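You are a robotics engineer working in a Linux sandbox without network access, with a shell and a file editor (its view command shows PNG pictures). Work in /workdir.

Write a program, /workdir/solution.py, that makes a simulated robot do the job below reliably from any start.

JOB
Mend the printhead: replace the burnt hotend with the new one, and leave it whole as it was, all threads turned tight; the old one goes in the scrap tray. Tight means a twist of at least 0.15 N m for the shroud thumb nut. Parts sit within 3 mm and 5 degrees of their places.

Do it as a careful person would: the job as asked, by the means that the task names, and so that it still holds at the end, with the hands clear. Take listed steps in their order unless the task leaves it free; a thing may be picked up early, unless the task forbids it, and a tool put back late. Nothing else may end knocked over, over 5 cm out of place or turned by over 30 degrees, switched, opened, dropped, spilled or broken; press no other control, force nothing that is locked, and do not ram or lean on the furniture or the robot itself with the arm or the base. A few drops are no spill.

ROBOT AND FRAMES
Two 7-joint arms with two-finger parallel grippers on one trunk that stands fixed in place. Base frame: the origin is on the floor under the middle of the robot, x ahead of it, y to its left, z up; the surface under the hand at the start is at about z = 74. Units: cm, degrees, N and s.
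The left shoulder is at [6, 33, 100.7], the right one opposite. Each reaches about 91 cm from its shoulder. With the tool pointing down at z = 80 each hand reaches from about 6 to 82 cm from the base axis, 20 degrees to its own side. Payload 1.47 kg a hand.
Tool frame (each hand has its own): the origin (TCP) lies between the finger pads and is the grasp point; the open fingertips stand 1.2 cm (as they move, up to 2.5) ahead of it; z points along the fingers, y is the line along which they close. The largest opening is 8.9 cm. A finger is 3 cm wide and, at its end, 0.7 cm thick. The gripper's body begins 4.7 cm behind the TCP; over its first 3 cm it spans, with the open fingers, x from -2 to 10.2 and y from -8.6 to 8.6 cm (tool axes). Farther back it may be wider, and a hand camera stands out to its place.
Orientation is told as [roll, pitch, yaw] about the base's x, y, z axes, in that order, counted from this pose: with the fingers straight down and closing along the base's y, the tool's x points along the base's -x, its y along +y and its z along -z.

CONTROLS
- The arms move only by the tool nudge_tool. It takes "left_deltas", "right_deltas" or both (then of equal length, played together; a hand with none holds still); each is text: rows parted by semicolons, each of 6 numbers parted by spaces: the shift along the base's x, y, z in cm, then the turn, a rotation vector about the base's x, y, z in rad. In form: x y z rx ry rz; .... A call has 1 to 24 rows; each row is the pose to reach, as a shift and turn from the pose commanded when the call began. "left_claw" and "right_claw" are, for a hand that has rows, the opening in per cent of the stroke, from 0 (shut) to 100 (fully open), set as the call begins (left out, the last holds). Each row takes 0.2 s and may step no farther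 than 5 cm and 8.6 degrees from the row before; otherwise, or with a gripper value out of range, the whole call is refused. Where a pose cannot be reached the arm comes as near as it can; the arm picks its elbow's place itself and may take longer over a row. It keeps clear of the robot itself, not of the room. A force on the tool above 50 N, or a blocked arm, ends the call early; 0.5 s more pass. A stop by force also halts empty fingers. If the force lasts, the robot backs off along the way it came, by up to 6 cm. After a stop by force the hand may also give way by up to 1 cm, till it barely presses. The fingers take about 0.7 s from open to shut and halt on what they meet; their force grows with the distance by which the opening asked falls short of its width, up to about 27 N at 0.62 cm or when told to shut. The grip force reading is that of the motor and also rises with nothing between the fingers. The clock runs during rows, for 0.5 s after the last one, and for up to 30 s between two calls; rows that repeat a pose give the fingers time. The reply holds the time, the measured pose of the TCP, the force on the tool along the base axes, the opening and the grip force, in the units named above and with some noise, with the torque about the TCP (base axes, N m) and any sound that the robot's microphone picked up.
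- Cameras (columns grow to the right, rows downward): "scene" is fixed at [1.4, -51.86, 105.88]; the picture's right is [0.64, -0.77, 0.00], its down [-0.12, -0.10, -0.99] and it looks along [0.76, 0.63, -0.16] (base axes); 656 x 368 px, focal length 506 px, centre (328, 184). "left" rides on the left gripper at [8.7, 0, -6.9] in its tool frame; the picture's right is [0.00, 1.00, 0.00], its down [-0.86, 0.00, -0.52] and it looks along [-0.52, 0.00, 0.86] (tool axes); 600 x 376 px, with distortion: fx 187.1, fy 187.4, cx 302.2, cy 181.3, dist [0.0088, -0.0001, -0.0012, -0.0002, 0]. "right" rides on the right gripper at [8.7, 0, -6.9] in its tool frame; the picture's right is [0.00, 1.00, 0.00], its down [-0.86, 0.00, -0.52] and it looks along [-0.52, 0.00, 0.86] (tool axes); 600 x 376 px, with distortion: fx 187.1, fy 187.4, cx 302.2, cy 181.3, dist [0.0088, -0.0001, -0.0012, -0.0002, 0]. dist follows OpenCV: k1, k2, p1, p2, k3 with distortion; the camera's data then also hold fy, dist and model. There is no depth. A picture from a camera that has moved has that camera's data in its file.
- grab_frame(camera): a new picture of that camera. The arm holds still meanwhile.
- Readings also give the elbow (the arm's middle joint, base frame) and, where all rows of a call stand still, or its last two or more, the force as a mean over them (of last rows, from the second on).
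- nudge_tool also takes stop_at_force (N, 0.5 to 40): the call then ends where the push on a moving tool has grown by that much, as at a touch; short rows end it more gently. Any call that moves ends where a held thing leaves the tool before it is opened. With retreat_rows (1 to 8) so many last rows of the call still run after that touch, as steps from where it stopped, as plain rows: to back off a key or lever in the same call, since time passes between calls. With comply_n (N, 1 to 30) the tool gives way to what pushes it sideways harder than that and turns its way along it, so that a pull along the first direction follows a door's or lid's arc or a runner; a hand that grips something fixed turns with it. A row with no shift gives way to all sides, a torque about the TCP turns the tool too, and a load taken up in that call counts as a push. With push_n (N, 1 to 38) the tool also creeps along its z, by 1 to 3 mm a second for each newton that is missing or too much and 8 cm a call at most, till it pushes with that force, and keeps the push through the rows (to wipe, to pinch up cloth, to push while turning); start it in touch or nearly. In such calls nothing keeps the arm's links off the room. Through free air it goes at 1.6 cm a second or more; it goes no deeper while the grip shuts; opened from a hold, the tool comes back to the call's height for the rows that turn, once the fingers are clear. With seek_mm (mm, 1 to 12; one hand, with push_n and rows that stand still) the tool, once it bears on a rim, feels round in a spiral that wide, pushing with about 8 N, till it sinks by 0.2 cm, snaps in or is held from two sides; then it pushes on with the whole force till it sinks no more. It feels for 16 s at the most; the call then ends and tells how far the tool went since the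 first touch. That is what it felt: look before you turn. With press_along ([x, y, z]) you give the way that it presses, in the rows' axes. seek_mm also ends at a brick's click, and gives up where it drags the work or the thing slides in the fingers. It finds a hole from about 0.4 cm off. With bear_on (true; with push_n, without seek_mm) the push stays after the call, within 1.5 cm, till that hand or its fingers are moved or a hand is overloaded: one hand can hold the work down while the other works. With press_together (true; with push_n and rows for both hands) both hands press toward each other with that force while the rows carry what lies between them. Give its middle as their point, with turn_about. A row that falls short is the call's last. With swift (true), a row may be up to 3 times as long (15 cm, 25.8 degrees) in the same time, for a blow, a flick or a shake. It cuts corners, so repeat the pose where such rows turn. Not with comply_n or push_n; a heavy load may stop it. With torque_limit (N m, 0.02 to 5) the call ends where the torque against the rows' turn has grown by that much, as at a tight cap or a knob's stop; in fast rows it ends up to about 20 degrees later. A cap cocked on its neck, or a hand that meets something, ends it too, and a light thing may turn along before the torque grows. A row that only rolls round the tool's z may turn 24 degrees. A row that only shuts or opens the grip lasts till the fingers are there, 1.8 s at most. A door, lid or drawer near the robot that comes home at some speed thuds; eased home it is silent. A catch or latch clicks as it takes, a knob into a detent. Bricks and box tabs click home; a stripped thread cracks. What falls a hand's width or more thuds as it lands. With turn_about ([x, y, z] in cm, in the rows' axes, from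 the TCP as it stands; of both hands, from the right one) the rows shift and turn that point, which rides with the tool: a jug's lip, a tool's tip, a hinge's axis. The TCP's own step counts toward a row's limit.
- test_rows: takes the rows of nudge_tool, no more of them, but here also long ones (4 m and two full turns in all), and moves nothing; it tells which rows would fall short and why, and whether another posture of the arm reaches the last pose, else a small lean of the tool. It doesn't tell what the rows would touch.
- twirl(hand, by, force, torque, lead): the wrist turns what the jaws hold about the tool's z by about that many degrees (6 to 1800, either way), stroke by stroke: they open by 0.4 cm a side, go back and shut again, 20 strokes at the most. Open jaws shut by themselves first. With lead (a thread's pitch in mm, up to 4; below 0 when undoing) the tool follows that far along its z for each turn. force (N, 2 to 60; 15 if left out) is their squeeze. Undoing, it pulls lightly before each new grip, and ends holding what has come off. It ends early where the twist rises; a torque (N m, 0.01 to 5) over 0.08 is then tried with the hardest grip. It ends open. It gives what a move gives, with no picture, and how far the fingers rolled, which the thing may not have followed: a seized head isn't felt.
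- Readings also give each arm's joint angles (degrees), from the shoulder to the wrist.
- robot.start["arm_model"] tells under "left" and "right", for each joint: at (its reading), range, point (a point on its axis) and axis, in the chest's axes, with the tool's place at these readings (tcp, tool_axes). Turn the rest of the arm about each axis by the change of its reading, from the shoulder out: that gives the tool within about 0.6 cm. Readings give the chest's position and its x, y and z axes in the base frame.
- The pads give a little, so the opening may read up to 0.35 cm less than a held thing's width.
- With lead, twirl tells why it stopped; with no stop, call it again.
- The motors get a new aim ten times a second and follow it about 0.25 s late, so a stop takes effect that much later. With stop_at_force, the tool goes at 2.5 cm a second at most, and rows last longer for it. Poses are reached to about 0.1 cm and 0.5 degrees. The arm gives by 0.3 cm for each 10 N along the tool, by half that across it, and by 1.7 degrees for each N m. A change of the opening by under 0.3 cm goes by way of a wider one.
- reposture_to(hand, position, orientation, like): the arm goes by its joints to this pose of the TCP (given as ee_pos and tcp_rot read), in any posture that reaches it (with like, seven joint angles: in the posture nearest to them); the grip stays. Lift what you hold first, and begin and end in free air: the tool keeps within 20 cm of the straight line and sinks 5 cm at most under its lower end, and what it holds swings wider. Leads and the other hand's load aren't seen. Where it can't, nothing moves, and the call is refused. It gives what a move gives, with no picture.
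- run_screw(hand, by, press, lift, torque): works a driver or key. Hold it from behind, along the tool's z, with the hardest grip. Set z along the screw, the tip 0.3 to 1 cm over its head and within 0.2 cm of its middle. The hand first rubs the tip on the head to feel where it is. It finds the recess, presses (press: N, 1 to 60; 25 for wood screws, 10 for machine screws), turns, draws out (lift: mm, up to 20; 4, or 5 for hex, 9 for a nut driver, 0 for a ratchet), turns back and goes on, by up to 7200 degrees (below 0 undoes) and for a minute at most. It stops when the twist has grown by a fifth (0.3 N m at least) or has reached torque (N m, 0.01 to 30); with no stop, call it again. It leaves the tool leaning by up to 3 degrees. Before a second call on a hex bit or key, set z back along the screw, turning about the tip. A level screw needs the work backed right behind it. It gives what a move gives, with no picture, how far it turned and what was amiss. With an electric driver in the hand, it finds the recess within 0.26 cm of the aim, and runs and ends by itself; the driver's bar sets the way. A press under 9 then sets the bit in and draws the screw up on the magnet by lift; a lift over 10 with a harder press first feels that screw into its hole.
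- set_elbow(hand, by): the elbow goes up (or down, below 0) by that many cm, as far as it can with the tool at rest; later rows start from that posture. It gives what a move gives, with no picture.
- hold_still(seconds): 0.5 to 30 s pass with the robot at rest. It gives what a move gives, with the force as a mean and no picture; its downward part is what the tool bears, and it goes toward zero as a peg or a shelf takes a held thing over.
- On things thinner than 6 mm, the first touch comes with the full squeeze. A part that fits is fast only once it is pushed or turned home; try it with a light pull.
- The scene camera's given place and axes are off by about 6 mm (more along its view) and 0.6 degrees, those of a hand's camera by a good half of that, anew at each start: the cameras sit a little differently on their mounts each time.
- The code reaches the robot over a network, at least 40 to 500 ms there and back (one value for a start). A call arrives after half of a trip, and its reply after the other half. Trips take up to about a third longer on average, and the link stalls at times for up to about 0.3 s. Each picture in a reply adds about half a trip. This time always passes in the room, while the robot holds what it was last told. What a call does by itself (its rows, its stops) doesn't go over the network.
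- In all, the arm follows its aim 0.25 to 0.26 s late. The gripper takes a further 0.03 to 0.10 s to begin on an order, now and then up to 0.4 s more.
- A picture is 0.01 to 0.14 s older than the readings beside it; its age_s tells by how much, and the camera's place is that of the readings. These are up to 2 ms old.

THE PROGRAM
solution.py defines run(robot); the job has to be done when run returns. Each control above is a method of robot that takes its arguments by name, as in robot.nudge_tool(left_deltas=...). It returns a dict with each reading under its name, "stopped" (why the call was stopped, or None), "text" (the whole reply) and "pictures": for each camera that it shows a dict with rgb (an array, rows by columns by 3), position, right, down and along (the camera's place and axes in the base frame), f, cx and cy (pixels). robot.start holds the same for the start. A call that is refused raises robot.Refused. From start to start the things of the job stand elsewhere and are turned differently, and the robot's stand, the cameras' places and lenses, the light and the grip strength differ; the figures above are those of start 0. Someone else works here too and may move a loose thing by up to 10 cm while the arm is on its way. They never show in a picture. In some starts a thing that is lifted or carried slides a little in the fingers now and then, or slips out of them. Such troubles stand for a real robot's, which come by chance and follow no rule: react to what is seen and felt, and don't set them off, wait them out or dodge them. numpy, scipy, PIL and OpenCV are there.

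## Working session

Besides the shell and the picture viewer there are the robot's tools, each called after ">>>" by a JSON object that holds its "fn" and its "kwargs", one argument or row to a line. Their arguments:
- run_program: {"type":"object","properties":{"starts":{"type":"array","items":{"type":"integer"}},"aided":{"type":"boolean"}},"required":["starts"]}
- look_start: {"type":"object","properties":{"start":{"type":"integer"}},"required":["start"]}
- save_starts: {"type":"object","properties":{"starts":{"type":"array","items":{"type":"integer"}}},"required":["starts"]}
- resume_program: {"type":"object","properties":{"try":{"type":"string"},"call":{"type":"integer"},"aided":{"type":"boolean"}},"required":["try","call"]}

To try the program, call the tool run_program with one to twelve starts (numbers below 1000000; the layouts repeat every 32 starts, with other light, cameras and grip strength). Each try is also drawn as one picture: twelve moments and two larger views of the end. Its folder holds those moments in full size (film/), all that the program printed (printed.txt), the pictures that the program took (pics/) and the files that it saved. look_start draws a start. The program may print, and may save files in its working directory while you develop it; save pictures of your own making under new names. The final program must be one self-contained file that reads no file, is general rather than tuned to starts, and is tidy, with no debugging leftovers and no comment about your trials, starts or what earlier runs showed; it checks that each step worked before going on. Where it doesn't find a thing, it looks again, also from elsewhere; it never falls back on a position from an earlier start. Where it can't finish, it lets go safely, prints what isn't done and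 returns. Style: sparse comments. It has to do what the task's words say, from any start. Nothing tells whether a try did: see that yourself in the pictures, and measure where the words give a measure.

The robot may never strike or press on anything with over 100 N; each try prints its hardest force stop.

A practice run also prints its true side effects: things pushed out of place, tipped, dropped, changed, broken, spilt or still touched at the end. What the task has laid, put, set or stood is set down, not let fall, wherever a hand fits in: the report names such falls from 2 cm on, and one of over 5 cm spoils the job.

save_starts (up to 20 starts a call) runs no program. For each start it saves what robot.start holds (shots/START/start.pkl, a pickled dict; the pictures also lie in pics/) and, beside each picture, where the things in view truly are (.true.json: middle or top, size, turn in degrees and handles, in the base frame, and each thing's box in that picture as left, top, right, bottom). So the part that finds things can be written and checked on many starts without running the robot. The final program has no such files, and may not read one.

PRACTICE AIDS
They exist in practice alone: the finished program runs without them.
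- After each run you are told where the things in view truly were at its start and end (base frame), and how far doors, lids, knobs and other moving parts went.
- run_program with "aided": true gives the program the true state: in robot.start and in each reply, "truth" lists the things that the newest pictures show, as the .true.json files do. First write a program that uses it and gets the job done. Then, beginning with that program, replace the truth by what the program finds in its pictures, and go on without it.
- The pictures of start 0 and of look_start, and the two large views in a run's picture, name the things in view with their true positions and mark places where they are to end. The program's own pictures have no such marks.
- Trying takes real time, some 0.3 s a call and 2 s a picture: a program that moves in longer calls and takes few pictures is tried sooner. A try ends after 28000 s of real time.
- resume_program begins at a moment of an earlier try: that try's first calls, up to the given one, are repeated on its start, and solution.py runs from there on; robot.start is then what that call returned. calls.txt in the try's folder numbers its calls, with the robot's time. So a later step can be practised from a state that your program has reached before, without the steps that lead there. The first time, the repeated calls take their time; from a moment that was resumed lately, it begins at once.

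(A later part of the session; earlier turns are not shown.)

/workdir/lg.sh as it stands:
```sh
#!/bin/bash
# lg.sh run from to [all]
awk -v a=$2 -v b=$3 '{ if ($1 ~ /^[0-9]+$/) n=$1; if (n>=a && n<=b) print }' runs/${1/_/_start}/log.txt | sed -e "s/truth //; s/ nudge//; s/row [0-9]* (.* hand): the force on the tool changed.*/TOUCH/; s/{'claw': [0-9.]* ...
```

```bash
cd /workdir && cat runs/024_start42/printed.txt | cut -c1-200; ./lg.sh 024_42 270 360 | grep -v "fit " | head -150
```

```text
[56] Trying again: DROP fan shroud at [-1.2, -0.5, 7.7].
[74] Trying again: DROP burnt hotend at [-2.9, -15.1, 5.0].
[84] Trying again: the burnt hotend is not where it was.
[101] Trying again: the burnt hotend is not where it was.
[119] Trying again: the burnt hotend is not where it was.
[140] Trying again: the fingers did not get hold of the burnt hotend.
[177] Trying again: the new hotend slipped out of the fingers.
[195] Trying again: the new hotend has slid in the fingers.
[274] Trying again: the thumb nut is not where it was.
[302] Trying again: DROP thumb nut at [0.5, -7.3, 7.9].
[328] Trying again: the thumb nut is not yet in hand.
[347] Trying again: the thumb nut is not yet in hand.
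[353] Stopped: row 1 steps farther than a row can; nothing moved. Not done: fit and tighten the second thumb nut.
 270  831.4 l 2 [71.43,20.49,82.08] y-179.9 w 5.59 F [0.5,0.0,1.1] J7 -0.1   
 271  832.8 l 4 [71.44,20.48,85.07] y-179.9 w 5.59 F [0.0,-1.0,-0.6] J7 0.6   
 272 look left
   new hotend [71.2,20.5,78.0] -90.0 0 [76.9,79.1] in tool [-0.25,0.0,7.07]
   fan shroud [71.5,20.5,79.1] -90.0 0 [77.7,80.5] in tool [0.05,0.0,5.97]
STEP 8 fit_nut after call 272 real 738
     == plan cpu 0.3 ('thumb nut','left','cost 0.0',(0,0,0),'to','[71.54,25.27,80.35] y89.8',True)
     == take thumb nut left (0,0,0) cost 0.0
 273  835.5 l 8 [62.2,25.34,81.56] y140.7 w 5.18 F [-0.2,-1.5,0.6] J7 -40.9   
 274 look left
   nut [64.6,24.4,74.9] -38.0 0 [74.0,75.7] in tool [2.45,-0.8,6.66]
PRINT Trying again: the thumb nut is not where it was.
 275  840.0 l 19 [60.44,24.47,89.44] y19.7 w 8.87 F [-0.7,0.9,0.6] J7 -151.9   
 276 look left
   fan shroud [71.5,20.5,79.1] -90.0 0 [77.7,80.5] in tool [-9.04,-7.47,10.37]
   nut [64.6,24.4,74.9] -38.0 0 [74.0,75.7] in tool [-3.84,-1.47,14.55]
 277  842.1 l 7 [65.83,24.76,83.4] y20.3 w 8.87 F [0.0,1.0,-1.0] J7 -153.5   
 278 look left
   new hotend [71.2,20.5,78.0] -90.0 0 [76.9,79.1] in tool [-3.58,-5.86,5.39]
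   fan shroud [71.5,20.5,79.1] -90.0 0 [77.7,80.5] in tool [-3.85,-5.96,4.29]
   nut [64.6,24.4,74.9] -38.0 0 [74.0,75.7] in tool [1.25,0.09,8.5]
 279  845.8 l 15 [64.21,25.35,83.3] y110.1 w 8.87 F [-0.1,0.4,-0.5] J7 -70.6   
 280 look left
   new hotend [71.2,20.5,78.0] -90.0 0 [76.9,79.1] in tool [6.98,-4.92,5.26]
   fan shroud [71.5,20.5,79.1] -90.0 0 [77.7,80.5] in tool [7.07,-5.19,4.16]
   nut [64.6,24.4,74.9] -38.0 0 [74.0,75.7] in tool [1.06,-0.07,8.4]
 281  849.5 l 15 [63.85,24.07,83.26] y-160.3 w 8.87 F [-0.1,-0.3,0.3] J7 12.4   
 282 look left
   new hotend [71.2,20.5,78.0] -90.0 0 [76.9,79.1] in tool [5.72,5.85,5.25]
   fan shroud [71.5,20.5,79.1] -90.0 0 [77.7,80.5] in tool [6.0,5.95,4.15]
   nut [64.6,24.4,74.9] -38.0 0 [74.0,75.7] in tool [0.82,-0.04,8.36]
     == recognise cpu 1.8 ([64.66,24.38,74.85],'x',[-0.6,0.8,0.0],'z',[0.0,0.0,1.0])
     == plan cpu 0.3 ('thumb nut','left','cost 0.2',(0,0,0),'to','[71.54,25.27,80.35] y89.8',True)
     == take thumb nut left (0,0,0) cost 0.2
 283  853.6 l 5 [64.66,24.42,81.58] y-173.0 w 5.16 F [1.2,-0.5,-0.1] J7 0.0   
 284 look left
   new hotend [71.2,20.5,78.0] -90.0 0 [76.9,79.1] in tool [6.01,4.69,3.57]
   fan shroud [71.5,20.5,79.1] -90.0 0 [77.7,80.5] in tool [6.31,4.73,2.47]
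   nut [64.6,24.4,74.9] -38.0 0 [74.0,75.7] in tool [-0.06,0.02,6.68]
 285  855.0 l 3 [64.63,24.39,80.04] y-175.4 w 4.22 F [0.0,0.7,0.3] J7 -2.6   
 286  857.3 l 9 [64.68,24.34,77.05] y-175.3 w 4.22 F [-0.2,-0.8,0.0] J7 -3.4 {'force': 5.0}  
 287  858.7 l 2 [64.68,24.34,77.06] y-175.3 w 2.2 F [-0.5,0.5,-0.9] J7 -3.4   
 288 look left
   new hotend [71.2,20.5,78.0] -90.0 0 [76.9,79.1] in tool [6.19,4.36,-0.94]
   fan shroud [71.5,20.5,79.1] -90.0 0 [77.7,80.5] in tool [6.49,4.38,-2.04]
   nut [64.6,24.3,74.9] -38.0 0 [74.0,75.7] in tool [-0.09,0.04,2.16]
     == seen_hold cpu 0.0 [-0.04,0.01,2.21]
 289  862.9 l 17 [71.53,25.19,84.26] y90.0 w 2.2 F [-0.6,-0.6,-0.5] J7 -89.2   
 290 look left
   new hotend [71.2,20.5,78.0] -90.0 0 [76.9,79.1] in tool [4.7,0.31,6.25]
   fan shroud [71.5,20.5,79.1] -90.0 0 [77.7,80.5] in tool [4.7,0.01,5.15]
   nut [71.5,25.2,82.1] -132.0 1 [81.2,82.9] in tool [-0.01,0.02,2.16]
     == seen_hold cpu 0.0 [-0.08,-0.05,2.21]
 291  863.9 l 1 [71.51,25.23,84.13] y89.6 w 2.2 F [-0.2,-0.5,0.1] J7 -89.7   
 292  867.0 l 16 [71.49,25.26,83.06] y89.6 w 2.2 F [0.4,-0.1,-0.9] J7 -89.8 {'force': 3.0}  TOUCH
 293  882.1 l twirl 1 [71.45,25.27,83.07] y39.6 w 3.29 F [0.2,-0.1,0.1] J7 -130.8 {'by': 170.0,'lead': 0.8,'force': 20.0,'torque': 0.22} 170.0 
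 294  883.4 l 4 [71.44,25.33,86.11] y39.6 w 3.29 F [-0.5,-0.2,-0.3] J7 -131.0   
STEP 9 fit_nut after call 294 real 783
     == plan cpu 0.2 ('thumb nut','left','cost 0.4',(0,0,0),'to','[71.51,15.67,80.35] y89.8',True)
     == take thumb nut left (0,0,0) cost 0.4
 295  887.0 l 13 [72.76,8.8,81.48] y113.1 w 5.17 F [0.3,1.0,0.0] J7 -48.1   
 296 look left
   nut [72.9,8.8,74.9] -41.0 0 [74.0,75.7] in tool [0.07,-0.09,6.58]
 297  888.4 l 3 [72.83,8.86,80.11] y118.6 w 4.18 F [-0.1,0.4,-0.4] J7 -43.1   
 298  890.7 l 9 [72.99,8.76,77.08] y119.1 w 4.18 F [0.0,0.0,-0.4] J7 -42.6 {'force': 5.0}  
 299  891.9 l 2 [72.99,8.76,77.07] y119.1 w 2.19 F [0.7,0.5,-0.4] J7 -42.6   
 300 look left
   nut [72.9,8.9,74.9] -41.0 0 [74.0,75.7] in tool [-0.16,-0.0,2.17]
     == seen_hold cpu 0.0 [-0.1,-0.02,2.22]
 301  894.7 l 10 [71.98,13.11,84.15] y100.9 w 2.19 F [0.2,-0.8,0.2] J7 -63.0   
 302  896.2 l 2 [71.99,13.11,84.15] y100.5 w 3.73 F [0.3,-0.1,0.1] J7 -63.3   
PRINT Trying again: DROP thumb nut at [0.5,-7.3,7.9].
 303  899.6 l 14 [70.04,12.47,89.44] y20.2 w 8.86 F [-0.3,0.5,-0.1] J7 -137.9   
 304 look left
   new hotend [71.2,20.5,78.0] -90.0 0 [76.9,79.1] in tool [-3.86,7.1,11.46]
   fan shroud [71.5,20.5,79.1] -90.0 0 [77.7,80.5] in tool [-4.14,7.0,10.36]
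   nut [71.5,25.3,80.8] 59.0 0 [80.0,81.7] in tool [-5.8,11.51,8.68]
 305  901.9 l 8 [69.95,3.5,83.16] y20.1 t[-0.2,-22.2] w 8.86 F [-0.1,0.3,0.2] J7 -113.9   
 306 look left
   nut [72.0,4.5,75.1] 0.0 90 [73.6,76.6] in tool [0.94,0.26,8.32]
   burnt hotend [67.3,-1.1,75.5] 14.0 90 [74.4,76.6] in tool [6.66,-3.39,5.57]
   scrap tray [67.3,-0.9,75.4] -43.0 0 [74.0,76.8] in tool [6.64,-3.2,5.68]
 307  906.2 l 18 [71.61,5.36,83.22] y109.9 w 8.86 F [-0.3,0.9,0.0] J7 -47.4   
 308 look left
   fan shroud [71.5,20.5,79.1] -90.0 0 [77.7,80.5] in tool [-14.27,-5.05,4.12]
   nut [72.0,4.5,75.1] 0.0 90 [73.6,76.6] in tool [0.94,-0.07,8.12]
   burnt hotend [67.3,-1.1,75.5] 14.0 90 [74.4,76.6] in tool [4.61,6.25,7.72]
   scrap tray [67.3,-0.9,75.4] -43.0 0 [74.0,76.8] in tool [4.42,6.18,7.82]
 309  909.9 l 15 [71.1,3.94,83.41] y-160.2 w 8.86 F [0.2,-0.2,0.4] J7 40.1   
 310 look left
   nut [72.0,4.5,75.1] 0.0 90 [73.6,76.6] in tool [1.04,-0.24,8.31]
   burnt hotend [67.3,-1.1,75.5] 14.0 90 [74.4,76.6] in tool [-5.28,3.44,7.92]
   scrap tray [67.3,-0.9,75.4] -43.0 0 [74.0,76.8] in tool [-5.21,3.25,8.02]
     == recognise cpu 2.0 ([72.07,4.48,75.08],'x',[0.0,0.0,1.0],'z',[-0.11,-0.99,0.0])
     == plan cpu 0.1 ('thumb nut','left','cost 8.1',(90,0,0.9),'to','[72.71,8.9,75.08] y68.8 t[-0.0,-90.0]',False)
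     == take thumb nut left (90,0,0.9) cost 8.1
 311  917.3 l 18 [72.19,5.48,81.74] y83.9 w 4.67 F [0.4,-0.1,0.1] J7 -72.2   
 312 look left
   nut [72.0,4.5,75.1] 0.0 90 [73.6,76.6] in tool [0.99,0.08,6.64]
 313  918.6 l 3 [71.98,5.4,80.24] y88.0 w 3.68 F [0.5,-0.9,-0.1] J7 -69.3   
 314  921.0 l 9 [72.08,5.42,77.19] y88.0 w 3.68 F [-0.3,0.5,0.5] J7 -69.3 {'force': 5.0}  
 315  922.2 l 2 [72.09,5.42,77.18] y88.0 w 2.16 F [0.0,0.6,0.2] J7 -69.3   
 316  924.4 l 8 [72.99,9.69,79.87] y69.1 w 2.16 F [-0.1,-0.1,0.4] J7 -90.6   
 317  926.1 l 6 [73.16,9.73,78.09] y69.2 w 2.16 F [-0.1,-0.4,-0.4] J7 -90.7 {'force': 3.0}  
 318  928.4 l 15 [73.13,9.74,77.08] y69.2 w 2.16 F [0.7,0.7,0.5] J7 -90.6 {'force': 2.5}   TOUCH
 319  929.6 l 2 [73.06,9.71,77.08] y69.2 w 3.35 F [-0.3,-0.2,0.0] J7 -90.6   
 320  931.1 l 5 [73.08,9.77,81.63] y69.2 w 3.35 F [0.8,-0.1,0.2] J7 -90.6   
 321  933.7 l 10 [70.82,8.17,89.3] y19.6 w 8.82 F [0.9,-0.4,0.0] J7 -135.6   
 322 look left
   nut [72.8,8.8,75.1] -20.0 90 [73.6,76.6] in tool [-2.05,-0.05,14.2]
 323  935.8 l 7 [73.43,9.57,83.43] y50.2 w 8.9 F [-0.8,0.2,-0.1] J7 -108.6   
 324 look left
   new hotend [71.2,20.5,78.0] -90.0 0 [76.9,79.1] in tool [-6.97,8.71,5.43]
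   fan shroud [71.5,20.5,79.1] -90.0 0 [77.7,80.5] in tool [-7.16,8.48,4.33]
   nut [72.8,8.8,75.1] -20.0 90 [73.6,76.6] in tool [0.99,-0.01,8.33]
   burnt hotend [67.3,-1.1,75.5] 14.0 90 [74.4,76.6] in tool [12.12,-2.12,7.93]
   scrap tray [67.3,-0.9,75.4] -43.0 0 [74.0,76.8] in tool [11.97,-1.99,8.03]
 325  939.5 l 15 [71.98,9.66,83.37] y139.9 w 8.85 F [0.6,0.0,0.2] J7 -22.6   
 326 look left
   new hotend [71.2,20.5,78.0] -90.0 0 [76.9,79.1] in tool [-7.58,-7.8,5.36]
   fan shroud [71.5,20.5,79.1] -90.0 0 [77.7,80.5] in tool [-7.35,-7.99,4.26]
   nut [71.5,25.3,80.8] 59.0 0 [80.0,81.7] in tool [-10.44,-11.66,2.55]
   nut [72.8,8.8,75.1] -20.0 90 [73.6,76.6] in tool [1.18,0.12,8.27]
   burnt hotend [67.3,-1.1,75.5] 14.0 90 [74.4,76.6] in tool [3.35,11.23,7.89]
   scrap tray [67.3,-0.9,75.4] -43.0 0 [74.0,76.8] in tool [3.22,11.08,7.99]
 327  943.2 l 15 [72.05,8.02,83.29] y-129.8 w 8.9 F [-0.2,-0.4,0.3] J7 65.2   
 328 look left
   new hotend [71.2,20.5,78.0] -90.0 0 [76.9,79.1] in tool [9.03,-8.62,5.35]
   fan shroud [71.5,20.5,79.1] -90.0 0 [77.7,80.5] in tool [9.22,-8.4,4.25]
   nut [72.8,8.8,75.1] -20.0 90 [73.6,76.6] in tool [1.05,0.11,8.19]
   burnt hotend [67.3,-1.1,75.5] 14.0 90 [74.4,76.6] in tool [-10.07,2.22,7.75]
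   scrap tray [67.3,-0.9,75.4] -43.0 0 [74.0,76.8] in tool [-9.92,2.09,7.85]
     == recognise cpu 1.7 ([72.81,8.82,75.08],'x',[0.0,0.0,1.0],'z',[-0.32,-0.95,0.0])
PRINT Trying again: the thumb nut is not yet in hand.
     == plan cpu 0.1 ('thumb nut','left','cost 0.6',(90,0,0),'to','[72.71,8.9,75.08] y56.0 t[-0.0,-90.0]',False)
     == take thumb nut left (90,0,0) cost 0.6
 329  950.7 l 20 [72.81,8.8,81.97] y78.7 w 5.29 F [0.3,-1.0,0.0] J7 -80.1   
 330  952.1 l 4 [72.78,8.76,81.7] y71.6 w 5.29 F [0.0,-0.4,0.0] J7 -87.1   
 331 look left
   nut [72.8,8.8,75.1] -20.0 90 [73.6,76.6] in tool [-0.06,-0.02,6.6]
 332  953.4 l 3 [72.87,8.89,80.28] y69.0 w 4.23 F [-0.3,0.1,0.3] J7 -89.6   
 333  955.8 l 9 [72.83,8.87,77.17] y69.0 w 4.23 F [0.4,0.2,-0.4] J7 -89.5 {'force': 5.0}  
 334  957.1 l 2 [72.84,8.86,77.18] y69.0 w 2.17 F [1.1,1.3,-0.7] J7 -89.5   
 335  959.1 l 7 [72.73,8.95,79.8] y56.1 w 2.17 F [-0.1,0.8,-1.1] J7 -101.7   
 336  961.0 l 6 [72.7,8.84,78.1] y56.1 w 2.17 F [-0.2,0.0,0.5] J7 -101.5 {'force': 3.0}  
 337  963.2 l 15 [72.74,8.86,77.18] y56.1 w 2.17 F [0.4,0.6,-0.3] J7 -101.5 {'force': 2.5}   TOUCH
 338  964.9 l 2 [72.74,8.86,77.19] y56.1 w 3.37 F [-0.3,-0.2,0.0] J7 -101.5   
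 339  966.4 l 5 [72.63,8.88,81.73] y56.1 w 3.37 F [0.2,0.3,0.8] J7 -101.6   
 340  968.6 l 8 [70.8,8.13,89.43] y19.8 w 8.89 F [-0.2,0.8,-0.4] J7 -134.9   
 341 look left
```

```bash
cd /workdir && ./lg.sh 024_42 346 370 | grep -v "fit " | grep -v "in tool" | head -40; echo ......; ./lg.sh 024_42 56 200 | grep -v "in tool" | cut -c1-150 | grep -v "^ *[0-9]* look" | head -170
```

```text
 346  978.1 l 15 [72.01,8.15,83.29] y-130.0 w 8.89 F [-0.1,0.1,-0.1] J7 65.0   
 347 look left
     == recognise cpu 1.8 ([72.61,8.9,75.08],'x',[0.0,0.0,1.0],'z',[-0.56,-0.83,0.0])
PRINT Trying again: the thumb nut is not yet in hand.
     == plan cpu 0.1 ('thumb nut','left','cost 3.4',(90,-25,0),'to','[74.21,8.9,75.58] y175.6 t[-0.0,-15.0]',True)
     == take thumb nut left (90,-25,0) cost 3.4
 348  983.2 l 20 [71.86,8.24,83.0] y-164.9 t[0.3,-5.0] w 5.19 F [0.4,0.6,0.5] J7 32.8   
 349  984.0 l 22 [71.6,8.21,83.0] y-168.4 t[0.2,-5.1] w 5.19 F [0.7,-0.4,0.3] J7 30.6   
 350 look left
 351  985.9 l 20 [71.5,8.31,82.99] y-171.4 t[0.4,-5.6] w 4.17 F [-0.3,0.3,0.8] J7 27.8   
 352  986.6 l 21 [71.37,8.31,82.96] y-173.0 t[0.3,-5.8] w 4.17 F [-0.3,-0.4,-1.0] J7 26.4   
 353  986.6 l 1 [71.37,8.31,82.96] y-173.0 t[0.3,-5.8] w 4.17 F [-0.3,-0.4,-1.0] J7 26.4   
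 354  991.3 l 20 [39.27,27.88,99.16] y45.2 w 4.17 F [-0.8,0.5,-1.0] J7 -127.2   
 355  992.9 l 5 [35.94,29.9,99.9] y29.7 w 4.17 F [0.2,-1.2,0.8] J7 -143.5   
 356  993.8 r 2 [36.06,-29.99,100.07] y-29.9 w 8.89 F [0.6,0.1,0.0] J7 -148.8   
END real 872
......
  56  432.2 l 2 [70.32,19.97,84.72] y179.8 w 5.46 F [0.3,0.5,0.6] J7 12.0   
PRINT Trying again: DROP fan shroud at [-1.2,-0.5,7.7].
  57  434.0 l 6 [72.53,20.56,89.46] y-159.9 w 8.88 F [0.3,1.1,0.4] J7 30.0   
  59  436.7 l 10 [58.47,20.34,83.51] y-159.9 w 8.88 F [-0.2,-1.3,-0.1] J7 33.0   
  61  440.4 l 15 [59.11,21.67,83.17] y109.9 w 8.88 F [0.9,-0.4,-0.4] J7 -53.6   
  63  444.2 l 15 [60.46,20.99,83.32] y20.2 w 8.88 F [0.0,0.5,0.5] J7 -136.2   
   fit orange [59.88,20.68,75.4] y164.5 moved [0.02,0.0,0.0] score 0.58
   fit orange [60.04,20.42,76.3] y-15.7 t[0.0,-90.0] moved [0.02,-0.02,0.0] score 0.47
   fit orange [59.84,20.56,75.4] y-15.6 moved [0.01,0.01,0.0] score 0.72
     == recognise cpu 2.7 ([59.84,20.56,75.4],'x',[-0.96,0.27,0.0],'z',[-0.0,0.0,-1.0])
STEP 5 scrap_old_hotend after call 64 real 414
     == plan cpu 0.1 ('burnt hotend','left','cost 0.2',(0,0,0),'to','[67.38,-0.79,75.5] y0.0',True)
     == take burnt hotend left (0,0,0) cost 0.2
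  65  452.4 l 20 [69.87,20.62,83.24] y164.6 w 4.23 F [-0.5,-0.3,-0.6] J7 -4.6   
  66  453.8 l 4 [70.91,20.51,83.39] y179.9 w 4.27 F [0.3,0.3,0.3] J7 9.8   
  67  454.5 l 1 [70.93,20.51,83.27] y179.9 w 4.27 F [0.3,-0.2,1.0] J7 9.8   
  68  456.9 l 9 [70.95,20.37,80.22] y179.9 w 4.23 F [-0.3,-0.2,1.1] J7 9.9 {'force': 5.0}  
  69  457.6 l 1 [70.93,20.4,80.18] y179.9 w 4.23 F [-0.7,0.2,0.4] J7 9.6   
  70  458.4 l 1 [70.91,20.52,80.26] y179.9 w 4.23 F [-0.8,-0.4,-0.2] J7 9.5   
  71  459.8 l 2 [70.91,20.49,80.3] y179.8 w 2.22 F [0.8,-0.1,-0.4] J7 9.8   
  72  462.4 l 10 [70.92,20.57,82.06] y179.8 w 2.22 F [1.0,-0.7,-0.2] J7 9.7 {'force': 12.0}  
  73  466.6 l 17 [68.07,5.7,81.31] y148.0 w 2.22 F [0.2,-0.6,-0.1] J7 -6.6   
  74  467.7 l 2 [68.08,5.72,81.34] y148.0 w 3.68 F [0.4,0.7,0.6] J7 -6.6   
PRINT Trying again: DROP burnt hotend at [-2.9,-15.1,5.0].
  75  472.3 l 20 [66.63,4.59,89.41] y19.8 w 8.84 F [-1.0,-1.1,0.1] J7 -125.1   
  77  474.4 l 7 [70.79,9.61,83.48] y20.3 w 8.84 F [0.4,0.0,-0.2] J7 -130.4   
  79  478.1 l 15 [69.26,10.43,83.23] y110.0 w 8.84 F [0.5,-0.2,0.1] J7 -45.9   
  81  481.9 l 15 [68.67,8.93,83.36] y-160.2 w 8.84 F [-0.1,-0.7,0.0] J7 38.7   
   fit grey [69.61,9.14,75.1] y-49.7 moved [0.07,-0.0,0.0] score 0.53
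     == recognise cpu 1.1 ([69.61,9.14,75.1],'x',[0.65,-0.76,0.0],'z',[0.0,0.0,1.0])
     == plan cpu 0.2 ('burnt hotend','left','cost 3.3',(0,0,0),'to','[67.38,-0.79,75.5] y0.0',True)
     == take burnt hotend left (0,0,0) cost 3.3
  83  487.1 l 12 [69.27,9.57,81.8] y130.5 w 5.06 F [-0.4,0.4,-0.2] J7 -25.9   
   fit grey [69.71,8.91,75.1] y-41.2 moved [0.09,-0.24,0.0] score 0.43
PRINT Trying again: the burnt hotend is not where it was.
  85  491.3 l 17 [72.96,21.0,84.86] y20.0 w 8.86 F [-0.6,-0.5,0.3] J7 -139.9   
  87  495.0 l 15 [70.93,21.88,84.87] y110.0 w 8.86 F [-0.8,0.5,-0.2] J7 -55.9   
  89  498.7 l 15 [70.15,19.89,84.8] y-160.2 w 8.86 F [0.3,0.0,0.1] J7 29.2   
     == find_fins cpu 0.7 (0.136,'[69.64,9.67,75.2] y-48.1')
  91  501.7 l 8 [71.65,9.8,89.34] y-159.7 w 8.86 F [-0.3,0.0,0.1] J7 38.7   
  93  503.6 l 6 [68.58,7.06,83.38] y-160.1 w 8.86 F [-0.1,-0.4,-0.3] J7 40.9   
  95  507.3 l 15 [69.27,8.41,83.4] y110.1 w 8.86 F [-0.1,0.7,-0.6] J7 -43.6   
  97  511.0 l 15 [70.68,7.74,83.32] y19.8 w 8.86 F [0.1,0.2,0.4] J7 -129.2   
   fit grey [69.36,9.39,75.1] y132.0 moved [0.05,-0.01,0.0] score 0.48
     == recognise cpu 1.3 ([69.36,9.39,75.1],'x',[-0.67,0.74,0.0],'z',[0.0,0.0,1.0])
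     == plan cpu 0.2 ('burnt hotend','left','cost 7.3',(0,25,0),'to','[67.38,-0.79,75.5] y60.0',True)
     == take burnt hotend left (0,25,0) cost 7.3
  99  517.8 l 20 [69.08,9.75,81.7] y131.9 t[-0.2,25.0] w 4.89 F [-0.6,-0.8,-0.2] J7 -39.4   
 100  518.5 l 1 [69.09,9.7,81.69] y132.0 t[0.3,24.9] w 4.89 F [0.6,0.0,0.4] J7 -39.4   
   fit grey [69.24,9.42,75.1] y132.0 moved [-0.13,0.03,0.0] score 0.42
PRINT Trying again: the burnt hotend is not where it was.
 102  523.4 l 20 [72.83,20.96,84.91] y20.0 w 8.88 F [0.6,0.6,0.4] J7 -139.9   
 103  524.1 l 1 [72.98,21.11,84.85] y20.1 w 8.88 F [-0.3,0.6,0.6] J7 -139.7   
 105  527.8 l 15 [71.03,21.86,84.73] y109.9 w 8.88 F [0.2,-0.2,0.1] J7 -55.6   
 107  531.5 l 15 [70.13,19.87,84.85] y-159.9 w 8.88 F [-0.7,0.4,-0.4] J7 29.8   
     == find_fins cpu 0.7 (0.129,'[69.64,9.75,75.2] y-47.9')
 109  534.5 l 8 [71.23,10.26,89.39] y-159.9 w 8.88 F [-0.3,0.5,0.0] J7 38.2   
 111  536.4 l 6 [68.9,6.7,83.54] y-159.9 w 8.88 F [-0.4,-0.3,0.0] J7 41.7   
 113  540.1 l 15 [69.22,8.35,83.24] y109.9 w 8.88 F [-0.1,-0.3,0.4] J7 -43.7   
 115  543.8 l 15 [70.69,7.72,83.3] y19.9 w 8.88 F [-0.4,-0.5,-0.1] J7 -129.2   
   fit grey [69.39,9.29,75.1] y131.4 moved [0.06,-0.04,0.0] score 0.47
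     == recognise cpu 1.1 ([69.39,9.29,75.1],'x',[-0.66,0.75,0.0],'z',[0.0,0.0,1.0])
     == plan cpu 0.2 ('burnt hotend','left','cost 7.3',(0,25,0),'to','[67.38,-0.79,75.5] y60.0',True)
     == take burnt hotend left (0,25,0) cost 7.3
 117  550.3 l 20 [69.04,9.64,81.77] y131.3 t[0.0,24.9] w 4.87 F [0.6,0.4,1.0] J7 -39.8   
 118  551.1 l 1 [69.05,9.61,81.66] y131.3 t[0.0,24.9] w 4.87 F [-0.5,-0.1,-0.7] J7 -39.9   
   fit grey [69.29,9.3,75.1] y131.8 moved [-0.1,0.0,0.0] score 0.43
PRINT Trying again: the burnt hotend is not where it was.
 120  555.9 l 20 [73.05,20.98,84.9] y20.1 w 8.87 F [-0.7,1.0,-0.7] J7 -139.4   
 121  556.6 l 1 [72.86,20.99,84.83] y20.2 w 8.87 F [0.0,0.8,1.1] J7 -138.8   
 123  560.3 l 15 [70.98,21.97,84.82] y109.7 w 8.87 F [-0.3,-0.7,0.3] J7 -55.5   
 125  564.0 l 15 [70.16,19.88,84.83] y-159.8 w 8.87 F [-0.1,0.8,-0.3] J7 30.3   
     == find_fins cpu 0.7 (0.127,'[69.56,9.75,75.2] y-48.0')
 127  567.0 l 8 [71.34,9.99,89.44] y-159.9 w 8.87 F [0.6,-1.2,0.4] J7 38.9   
 129  568.9 l 6 [68.77,7.03,83.3] y-159.9 w 8.87 F [-0.1,0.5,0.2] J7 42.0   
 131  572.6 l 15 [69.15,8.54,83.46] y109.8 w 8.87 F [-0.6,0.1,-0.7] J7 -43.4   
 133  576.3 l 15 [70.63,7.79,83.27] y19.9 w 8.87 F [-0.6,0.1,0.0] J7 -128.6   
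   fit grey [69.67,9.04,75.1] y-51.3 moved [0.05,-0.03,0.0] score 0.50
     == recognise cpu 1.0 ([69.67,9.04,75.1],'x',[0.63,-0.78,0.0],'z',[0.0,0.0,1.0])
     == plan cpu 0.2 ('burnt hotend','left','cost 4.6',(0,0,0),'to','[67.38,-0.79,75.5] y0.0',True)
     == take burnt hotend left (0,0,0) cost 4.6
 135  582.3 l 17 [69.27,9.46,81.84] y128.7 w 4.8 F [0.4,0.1,-0.2] J7 -26.9   
   fit grey [69.68,8.84,75.1] y-45.0 moved [0.01,-0.2,0.0] score 0.46
 137  584.0 l 4 [69.21,9.4,80.28] y135.1 w 3.8 F [-0.6,0.9,0.5] J7 -20.5   
 138  586.6 l 9 [69.39,9.2,78.02] y135.2 w 3.8 F [-0.6,0.4,0.7] J7 -20.2 {'force': 5.0}   TOUCH
 139  587.5 l 2 [69.41,9.19,78.05] y135.2 w 3.8 F [0.1,-0.5,0.2] J7 -20.2   
 140  589.1 l 5 [69.34,9.2,82.57] y135.2 w 3.8 F [-0.3,0.6,0.3] J7 -20.5   
PRINT Trying again: the fingers did not get hold of the burnt hotend.
 141  593.3 l 18 [72.87,20.98,84.83] y19.9 w 8.89 F [0.1,-0.1,0.6] J7 -139.3   
 143  597.0 l 15 [71.05,21.91,84.8] y109.8 w 8.89 F [-0.1,-0.4,0.0] J7 -55.4   
 145  600.7 l 15 [70.12,19.87,84.87] y-159.9 w 8.89 F [-0.3,-0.7,-0.5] J7 30.3   
     == find_fins cpu 0.6 (0.131,'[69.56,9.75,75.2] y-47.9')
 147  603.6 l 8 [71.57,9.62,89.41] y-159.9 w 8.89 F [0.1,-0.1,-0.1] J7 38.9   
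 149  605.5 l 6 [68.82,6.93,83.29] y-159.9 w 8.89 F [-0.2,-0.4,0.0] J7 41.8   
 151  609.2 l 15 [69.31,8.41,83.39] y110.0 w 8.89 F [0.4,-0.1,0.0] J7 -43.5   
 153  612.9 l 15 [70.62,7.78,83.34] y20.0 w 8.89 F [0.0,-0.5,0.1] J7 -128.7   
   fit grey [69.63,9.06,75.1] y-51.7 moved [0.04,-0.01,0.0] score 0.48
     == recognise cpu 0.9 ([69.63,9.06,75.1],'x',[0.62,-0.79,0.0],'z',[0.0,0.0,1.0])
     == plan cpu 0.2 ('burnt hotend','left','cost 5.2',(0,0,0),'to','[67.38,-0.79,75.5] y0.0',True)
     == take burnt hotend left (0,0,0) cost 5.2
 155  619.3 l 20 [69.87,8.59,82.69] y168.1 w 4.88 F [-0.2,-0.4,0.2] J7 10.1   
 156  623.9 l 20 [69.28,9.56,81.87] y-52.0 w 4.88 F [1.2,-0.4,0.0] J7 139.2   
   fit grey [69.44,9.19,75.1] y-53.5 moved [-0.19,0.13,0.0] score 0.60
 158  625.2 l 3 [69.08,9.72,80.37] y-53.3 w 3.81 F [1.0,-0.5,-0.2] J7 137.5   
 159  627.5 l 9 [69.08,9.53,77.25] y-53.3 w 3.81 F [-0.2,-0.4,1.0] J7 137.4 {'force': 5.0}  
 160  628.7 l 2 [69.09,9.53,77.28] y-53.3 w 2.24 F [0.0,0.3,0.0] J7 137.3   
 161  632.5 l 15 [67.71,-0.39,81.2] y-135.1 w 2.24 F [-0.4,-0.3,-0.9] J7 71.3   
   fit yellow [67.2,-1.12,75.4] y137.5 moved [-0.18,-0.33,0.0] score 0.92
   fit yellow [67.2,-1.12,75.4] y137.5 moved [0.01,-0.0,0.0] score 0.92
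     == search cpu 0.1 [67.2,-1.12,75.4] y137.5
 163  634.7 l 7 [67.65,-0.98,80.27] y-165.1 w 2.24 F [0.9,-0.1,0.2] J7 43.4   
 164  636.5 l 6 [67.67,-1.02,78.58] y-165.1 w 2.24 F [-0.1,-0.1,-1.0] J7 43.4 {'force': 3.0}  
 165  638.9 l 15 [67.67,-0.99,77.72] y-165.1 w 2.24 F [0.6,0.2,0.6] J7 43.4 {'force': 2.5}   TOUCH
 166  640.0 l 2 [67.67,-0.99,77.71] y-165.1 w 3.49 F [0.5,0.2,0.1] J7 43.4   
 167  641.6 l 5 [67.69,-1.09,82.12] y-165.1 w 3.49 F [0.2,0.2,-0.9] J7 43.5   
   fit yellow [67.32,-1.13,75.4] y137.4 moved [0.12,-0.0,0.0] score 0.97
   fit yellow [67.31,-1.12,75.4] y137.6 moved [0.0,0.0,0.0] score 0.97
     == search cpu 0.1 [67.31,-1.12,75.4] y137.6
   fit grey [67.21,-1.16,75.5] y-163.1 moved [-0.01,-0.04,0.0] score 0.76
STEP 6 fit_new_hotend after call 169 real 575
     == plan cpu 0.1 ('new hotend','left','cost 0.8',(0,0,0),'to','[71.52,20.47,78.0] y-0.2',True)
     == take new hotend left (0,0,0) cost 0.8
 170  646.9 l 20 [71.09,35.08,81.89] y-23.6 w 5.2 F [-0.4,-0.6,0.1] J7 141.6   
 171  647.6 l 1 [71.21,34.73,81.8] y-23.7 w 5.2 F [-0.6,-0.4,-0.4] J7 141.9   
   fit blue [70.46,34.7,75.1] y151.5 moved [-0.18,-0.34,0.0] score 0.92
 173  648.9 l 3 [70.93,34.39,80.4] y-28.4 w 4.2 F [-0.8,0.4,-0.7] J7 137.9   
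 174  651.3 l 9 [71.13,34.42,77.29] y-28.3 w 4.2 F [-0.7,-0.1,0.3] J7 137.4 {'force': 5.0}  
 175  652.7 l 2 [71.13,34.34,77.3] y-28.4 w 2.2 F [0.0,-0.4,0.1] J7 137.4   
   fit blue [70.42,34.74,75.1] y151.6 moved [-0.05,0.03,0.0] score 0.90
     == seen_hold cpu 0.1 [0.81,0.0,2.2]
 177  655.1 l 18 [70.94,31.48,80.43] y-59.5 w 0.0 F [-1.0,0.1,0.7] J7 111.8   stopped in row 8 (left hand): the held thing left the tool; the commande
PRINT Trying again: the new hotend slipped out of the fingers.
 178  658.1 l 12 [71.89,33.86,89.52] y-129.7 w 8.89 F [-0.7,0.2,0.6] J7 45.8   
 180  660.0 l 6 [69.18,33.91,83.32] y-130.2 w 8.89 F [-0.7,-0.2,0.1] J7 44.6   
 182  663.6 l 15 [69.36,35.46,83.3] y140.3 w 8.89 F [-0.2,0.5,0.4] J7 -39.1   
 184  667.3 l 15 [70.63,35.62,83.31] y50.0 w 8.89 F [-0.3,-0.1,0.1] J7 -122.5   
   fit blue [70.44,34.54,75.1] y151.1 moved [-0.0,0.0,0.0] score 0.85
     == recognise cpu 1.0 ([70.44,34.54,75.1],'x',[-0.88,0.48,0.0],'z',[0.0,0.0,1.0])
     == plan cpu 0.1 ('new hotend','left','cost 0.8',(0,0,0),'to','[71.52,20.47,78.0] y-0.2',True)
     == take new hotend left (0,0,0) cost 0.8
 186  673.5 l 20 [70.82,34.9,82.46] y-161.6 w 5.23 F [0.1,-0.5,0.0] J7 14.8   
 187  678.1 l 20 [70.96,34.24,81.97] y-29.0 w 5.23 F [-0.6,-0.4,-0.2] J7 137.2   
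   fit blue [70.45,34.58,75.1] y151.5 moved [0.02,0.04,0.0] score 0.92
 189  679.4 l 3 [71.0,34.3,80.41] y-28.6 w 4.19 F [-0.4,-0.5,0.6] J7 137.6   
 190  681.8 l 9 [70.91,34.29,77.26] y-28.6 w 4.19 F [0.5,1.0,-0.1] J7 137.1 {'force': 5.0}  
 191  682.9 l 2 [70.91,34.29,77.27] y-28.6 w 2.22 F [-0.3,0.1,0.3] J7 137.1   
   fit blue [70.39,34.57,75.1] y151.4 moved [-0.05,0.03,0.0] score 0.90
     == seen_hold cpu 0.1 [0.58,0.0,2.17]
 193  687.9 l 20 [70.8,23.19,84.81] y-149.5 w 2.22 F [0.2,0.1,1.0] J7 36.9   
 194  690.1 l 8 [70.63,20.47,81.89] y179.6 w 2.22 F [0.3,-0.5,0.3] J7 10.6   
   fit blue [71.47,20.46,79.71] y-0.4 moved [0.27,-0.0,-0.0] score 0.80
     == seen_hold cpu 0.1 [0.84,0.0,2.17]
PRINT Trying again: the new hotend has slid in the fingers.
 196  694.3 l 17 [64.3,32.85,80.01] y179.6 w 2.22 F [0.0,0.3,-0.8] J7 -0.7   
 197  696.3 l 7 [64.42,32.97,78.2] y179.6 w 2.22 F [-0.8,-0.7,-0.7] J7 -0.8 {'force': 3.0}  
 198  698.0 l 15 [64.43,33.03,77.62] y179.6 w 2.22 F [0.9,-0.1,-0.6] J7 -0.9 {'force': 2.5}   TOUCH
 199  699.1 l 2 [64.43,33.03,77.62] y179.6 w 3.51 F [0.8,-0.3,-0.1] J7 -0.9   
 200  700.7 l 5 [64.45,33.0,82.19] y179.6 w 3.51 F [-0.6,-0.5,0.1] J7 -0.8   
```

```bash
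cd /workdir && cat dev.py look.py; grep -n "truth burnt" runs/024_start42/log.txt | sed -n 8,14p
```

```text
import glob,pickle,sys,time
for f in sorted(glob.glob('src/*.py')): exec(compile(open(f).read(),f,'exec'))
from vis0 import sheet
def LV(f,mount=None,hand='left'):
    d=pickle.load(open(f,'rb'))
    return View(d['pic'],np.zeros(6) if mount is None else mount,d['state'].get(hand+'_gripper_width',8.85))
COL={'bench':(110,70,40),'white':(255,255,255),'grey':(70,70,120),'green':(0,255,0),'blue':(0,80,255),'red':(255,0,0),'orange':(255,140,0),'yellow':(255,255,0)}
def paint(v):
    im=np.zeros(v.rgb.shape,np.float32)
    for k,c in COL.items():
        m=v.masks[k][...,None];im=im*(1-m)+m*np.array(c,np.float32)
    im[v.masks['clear']<0.5]=v.rgb[v.masks['clear']<0.5]*0.7+(40,0,40)
    return np.clip(im,0,255).astype(np.uint8)
def crop(v,P,half,n=300,hulls=(),marks=(),src=None):
    c=v.project(np.array(P,float));d=np.linalg.norm(np.array(P)-v.camera().p);h=half/d*187
    M=np.array([[2*h/n,0,c[0]-h],[0,2*h/n,c[1]-h]])
    im=cv2.warpAffine(v.rgb if src is None else src.astype(np.float32),M,(n,n),flags=cv2.INTER_CUBIC|cv2.WARP_INVERSE_MAP)
    im=np.clip(255*(np.clip(im,0,255)/max(1,np.percentile(im,99.5)))**0.7,0,255).astype(np.uint8).copy()
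    for H in hulls:
        q=(v.project(H)-c+h)*n/(2*h);cv2.polylines(im,[cv2.convexHull(np.round(q*16).astype(np.int32))],True,(0,255,255),1,cv2.LINE_AA,4)
    for p in marks:
        q=(v.project(np.array(p,float))-c+h)*n/(2*h);cv2.drawMarker(im,tuple(int(round(a)) for a in q),(255,0,255),0,7)
    return im
def truth_pose(t):
    R=turn('z',t['yaw']+90);c=np.array(t['centre'],float)
    if 'hotend' in t['name']: c=c+R[:,0]*0.3
    if 'tray' in t['name']: R=turn('z',t['yaw'])
    if 'nut' in t['name']: c[2]=np.mean(t['foot_top_z'])
    return Pose(c,R)
def show_fit(v,shape,P,half,n=300):
    return crop(v,P.p,half,n,[P.apply(p) for c,p in shape.pieces])
def err(P,T):
    return 'd',T.local(P.p).round(2),'rot',np.degrees(Rotation.from_matrix(T.R.T@P.R).as_rotvec()).round(1)
def RV(run,n):
    d=pickle.load(open(glob.glob('runs/%s/v%04d.pkl'%(run,n))[0],'rb'));v=View(d['pic'],d['mount'],d['width']);v.d=d;return v
def both(v,box=(60,330,150,450),sc=1.5):
    a,b,c,d=box
    return [cv2.resize(x[a:b,c:d],None,fx=sc,fy=sc,interpolation=cv2.INTER_CUBIC) for x in (np.clip(255*(v.rgb/255)**0.7,0,255).astype(np.uint8),paint(v))]
class _Rob:
    def __init__(s): s.start=pickle.load(open('shots/0/start.pkl','rb'))
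def restore(f):
    job=Job(_Rob());d=pickle.load(open(f,'rb'))['state']
    sc=job.scene;tp=lambda P:None if P is None else Pose(*P);al=sc.parts+[sc.tray]
    sc.place_head(tp(d['head']));sc.card=tp(d['card']);sc.card_width=d['cw'];sc.open_spots=d['spots']
    for p,(a,b,c) in zip(al,d['parts']):p.pose,p.seated,p.missing=tp(a),b,c
    for h,(m,i,H) in zip(job.hands,d['hands']):h.mount[:]=m;h.part=None if i is None else al[i];h.hold=tp(H)
    return job
from dev import *
ims=[]
for a in sys.argv[1:]:
    r,n=a.split(':');r=r.replace('_','_start')
    for k in n.split(','):ims+=both(RV(r,int(k)))
sheet(ims,4)
119:        truth burnt hotend [71.2, 20.5, 78.0] -89.0 0 [76.9, 79.1] in tool [12.01, 4.21, 5.52]
124:        truth burnt hotend [71.2, 20.5, 78.0] -89.0 0 [76.9, 79.1] in tool [5.2, -11.0, 5.13]
129:        truth burnt hotend [71.2, 20.5, 78.0] -89.0 0 [76.9, 79.1] in tool [-9.89, -4.14, 5.38]
150:        truth burnt hotend [69.5, 9.3, 75.1] 174.0 90 [74.0, 76.2] in tool [-4.22, 3.46, 14.33]
155:        truth burnt hotend [69.5, 9.3, 75.1] 174.0 90 [74.0, 76.2] in tool [1.29, 0.17, 8.38]
161:        truth burnt hotend [69.5, 9.3, 75.1] 174.0 90 [74.0, 76.2] in tool [1.16, 0.15, 8.13]
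166:        truth burnt hotend [69.5, 9.3, 75.1] 174.0 90 [74.0, 76.2] in tool [0.91, -0.07, 8.26]
```

```bash
cd /workdir && python3 look.py 024_42:78,80,82,84 024_62:73,75,77,79
```

```text
(no output)
```

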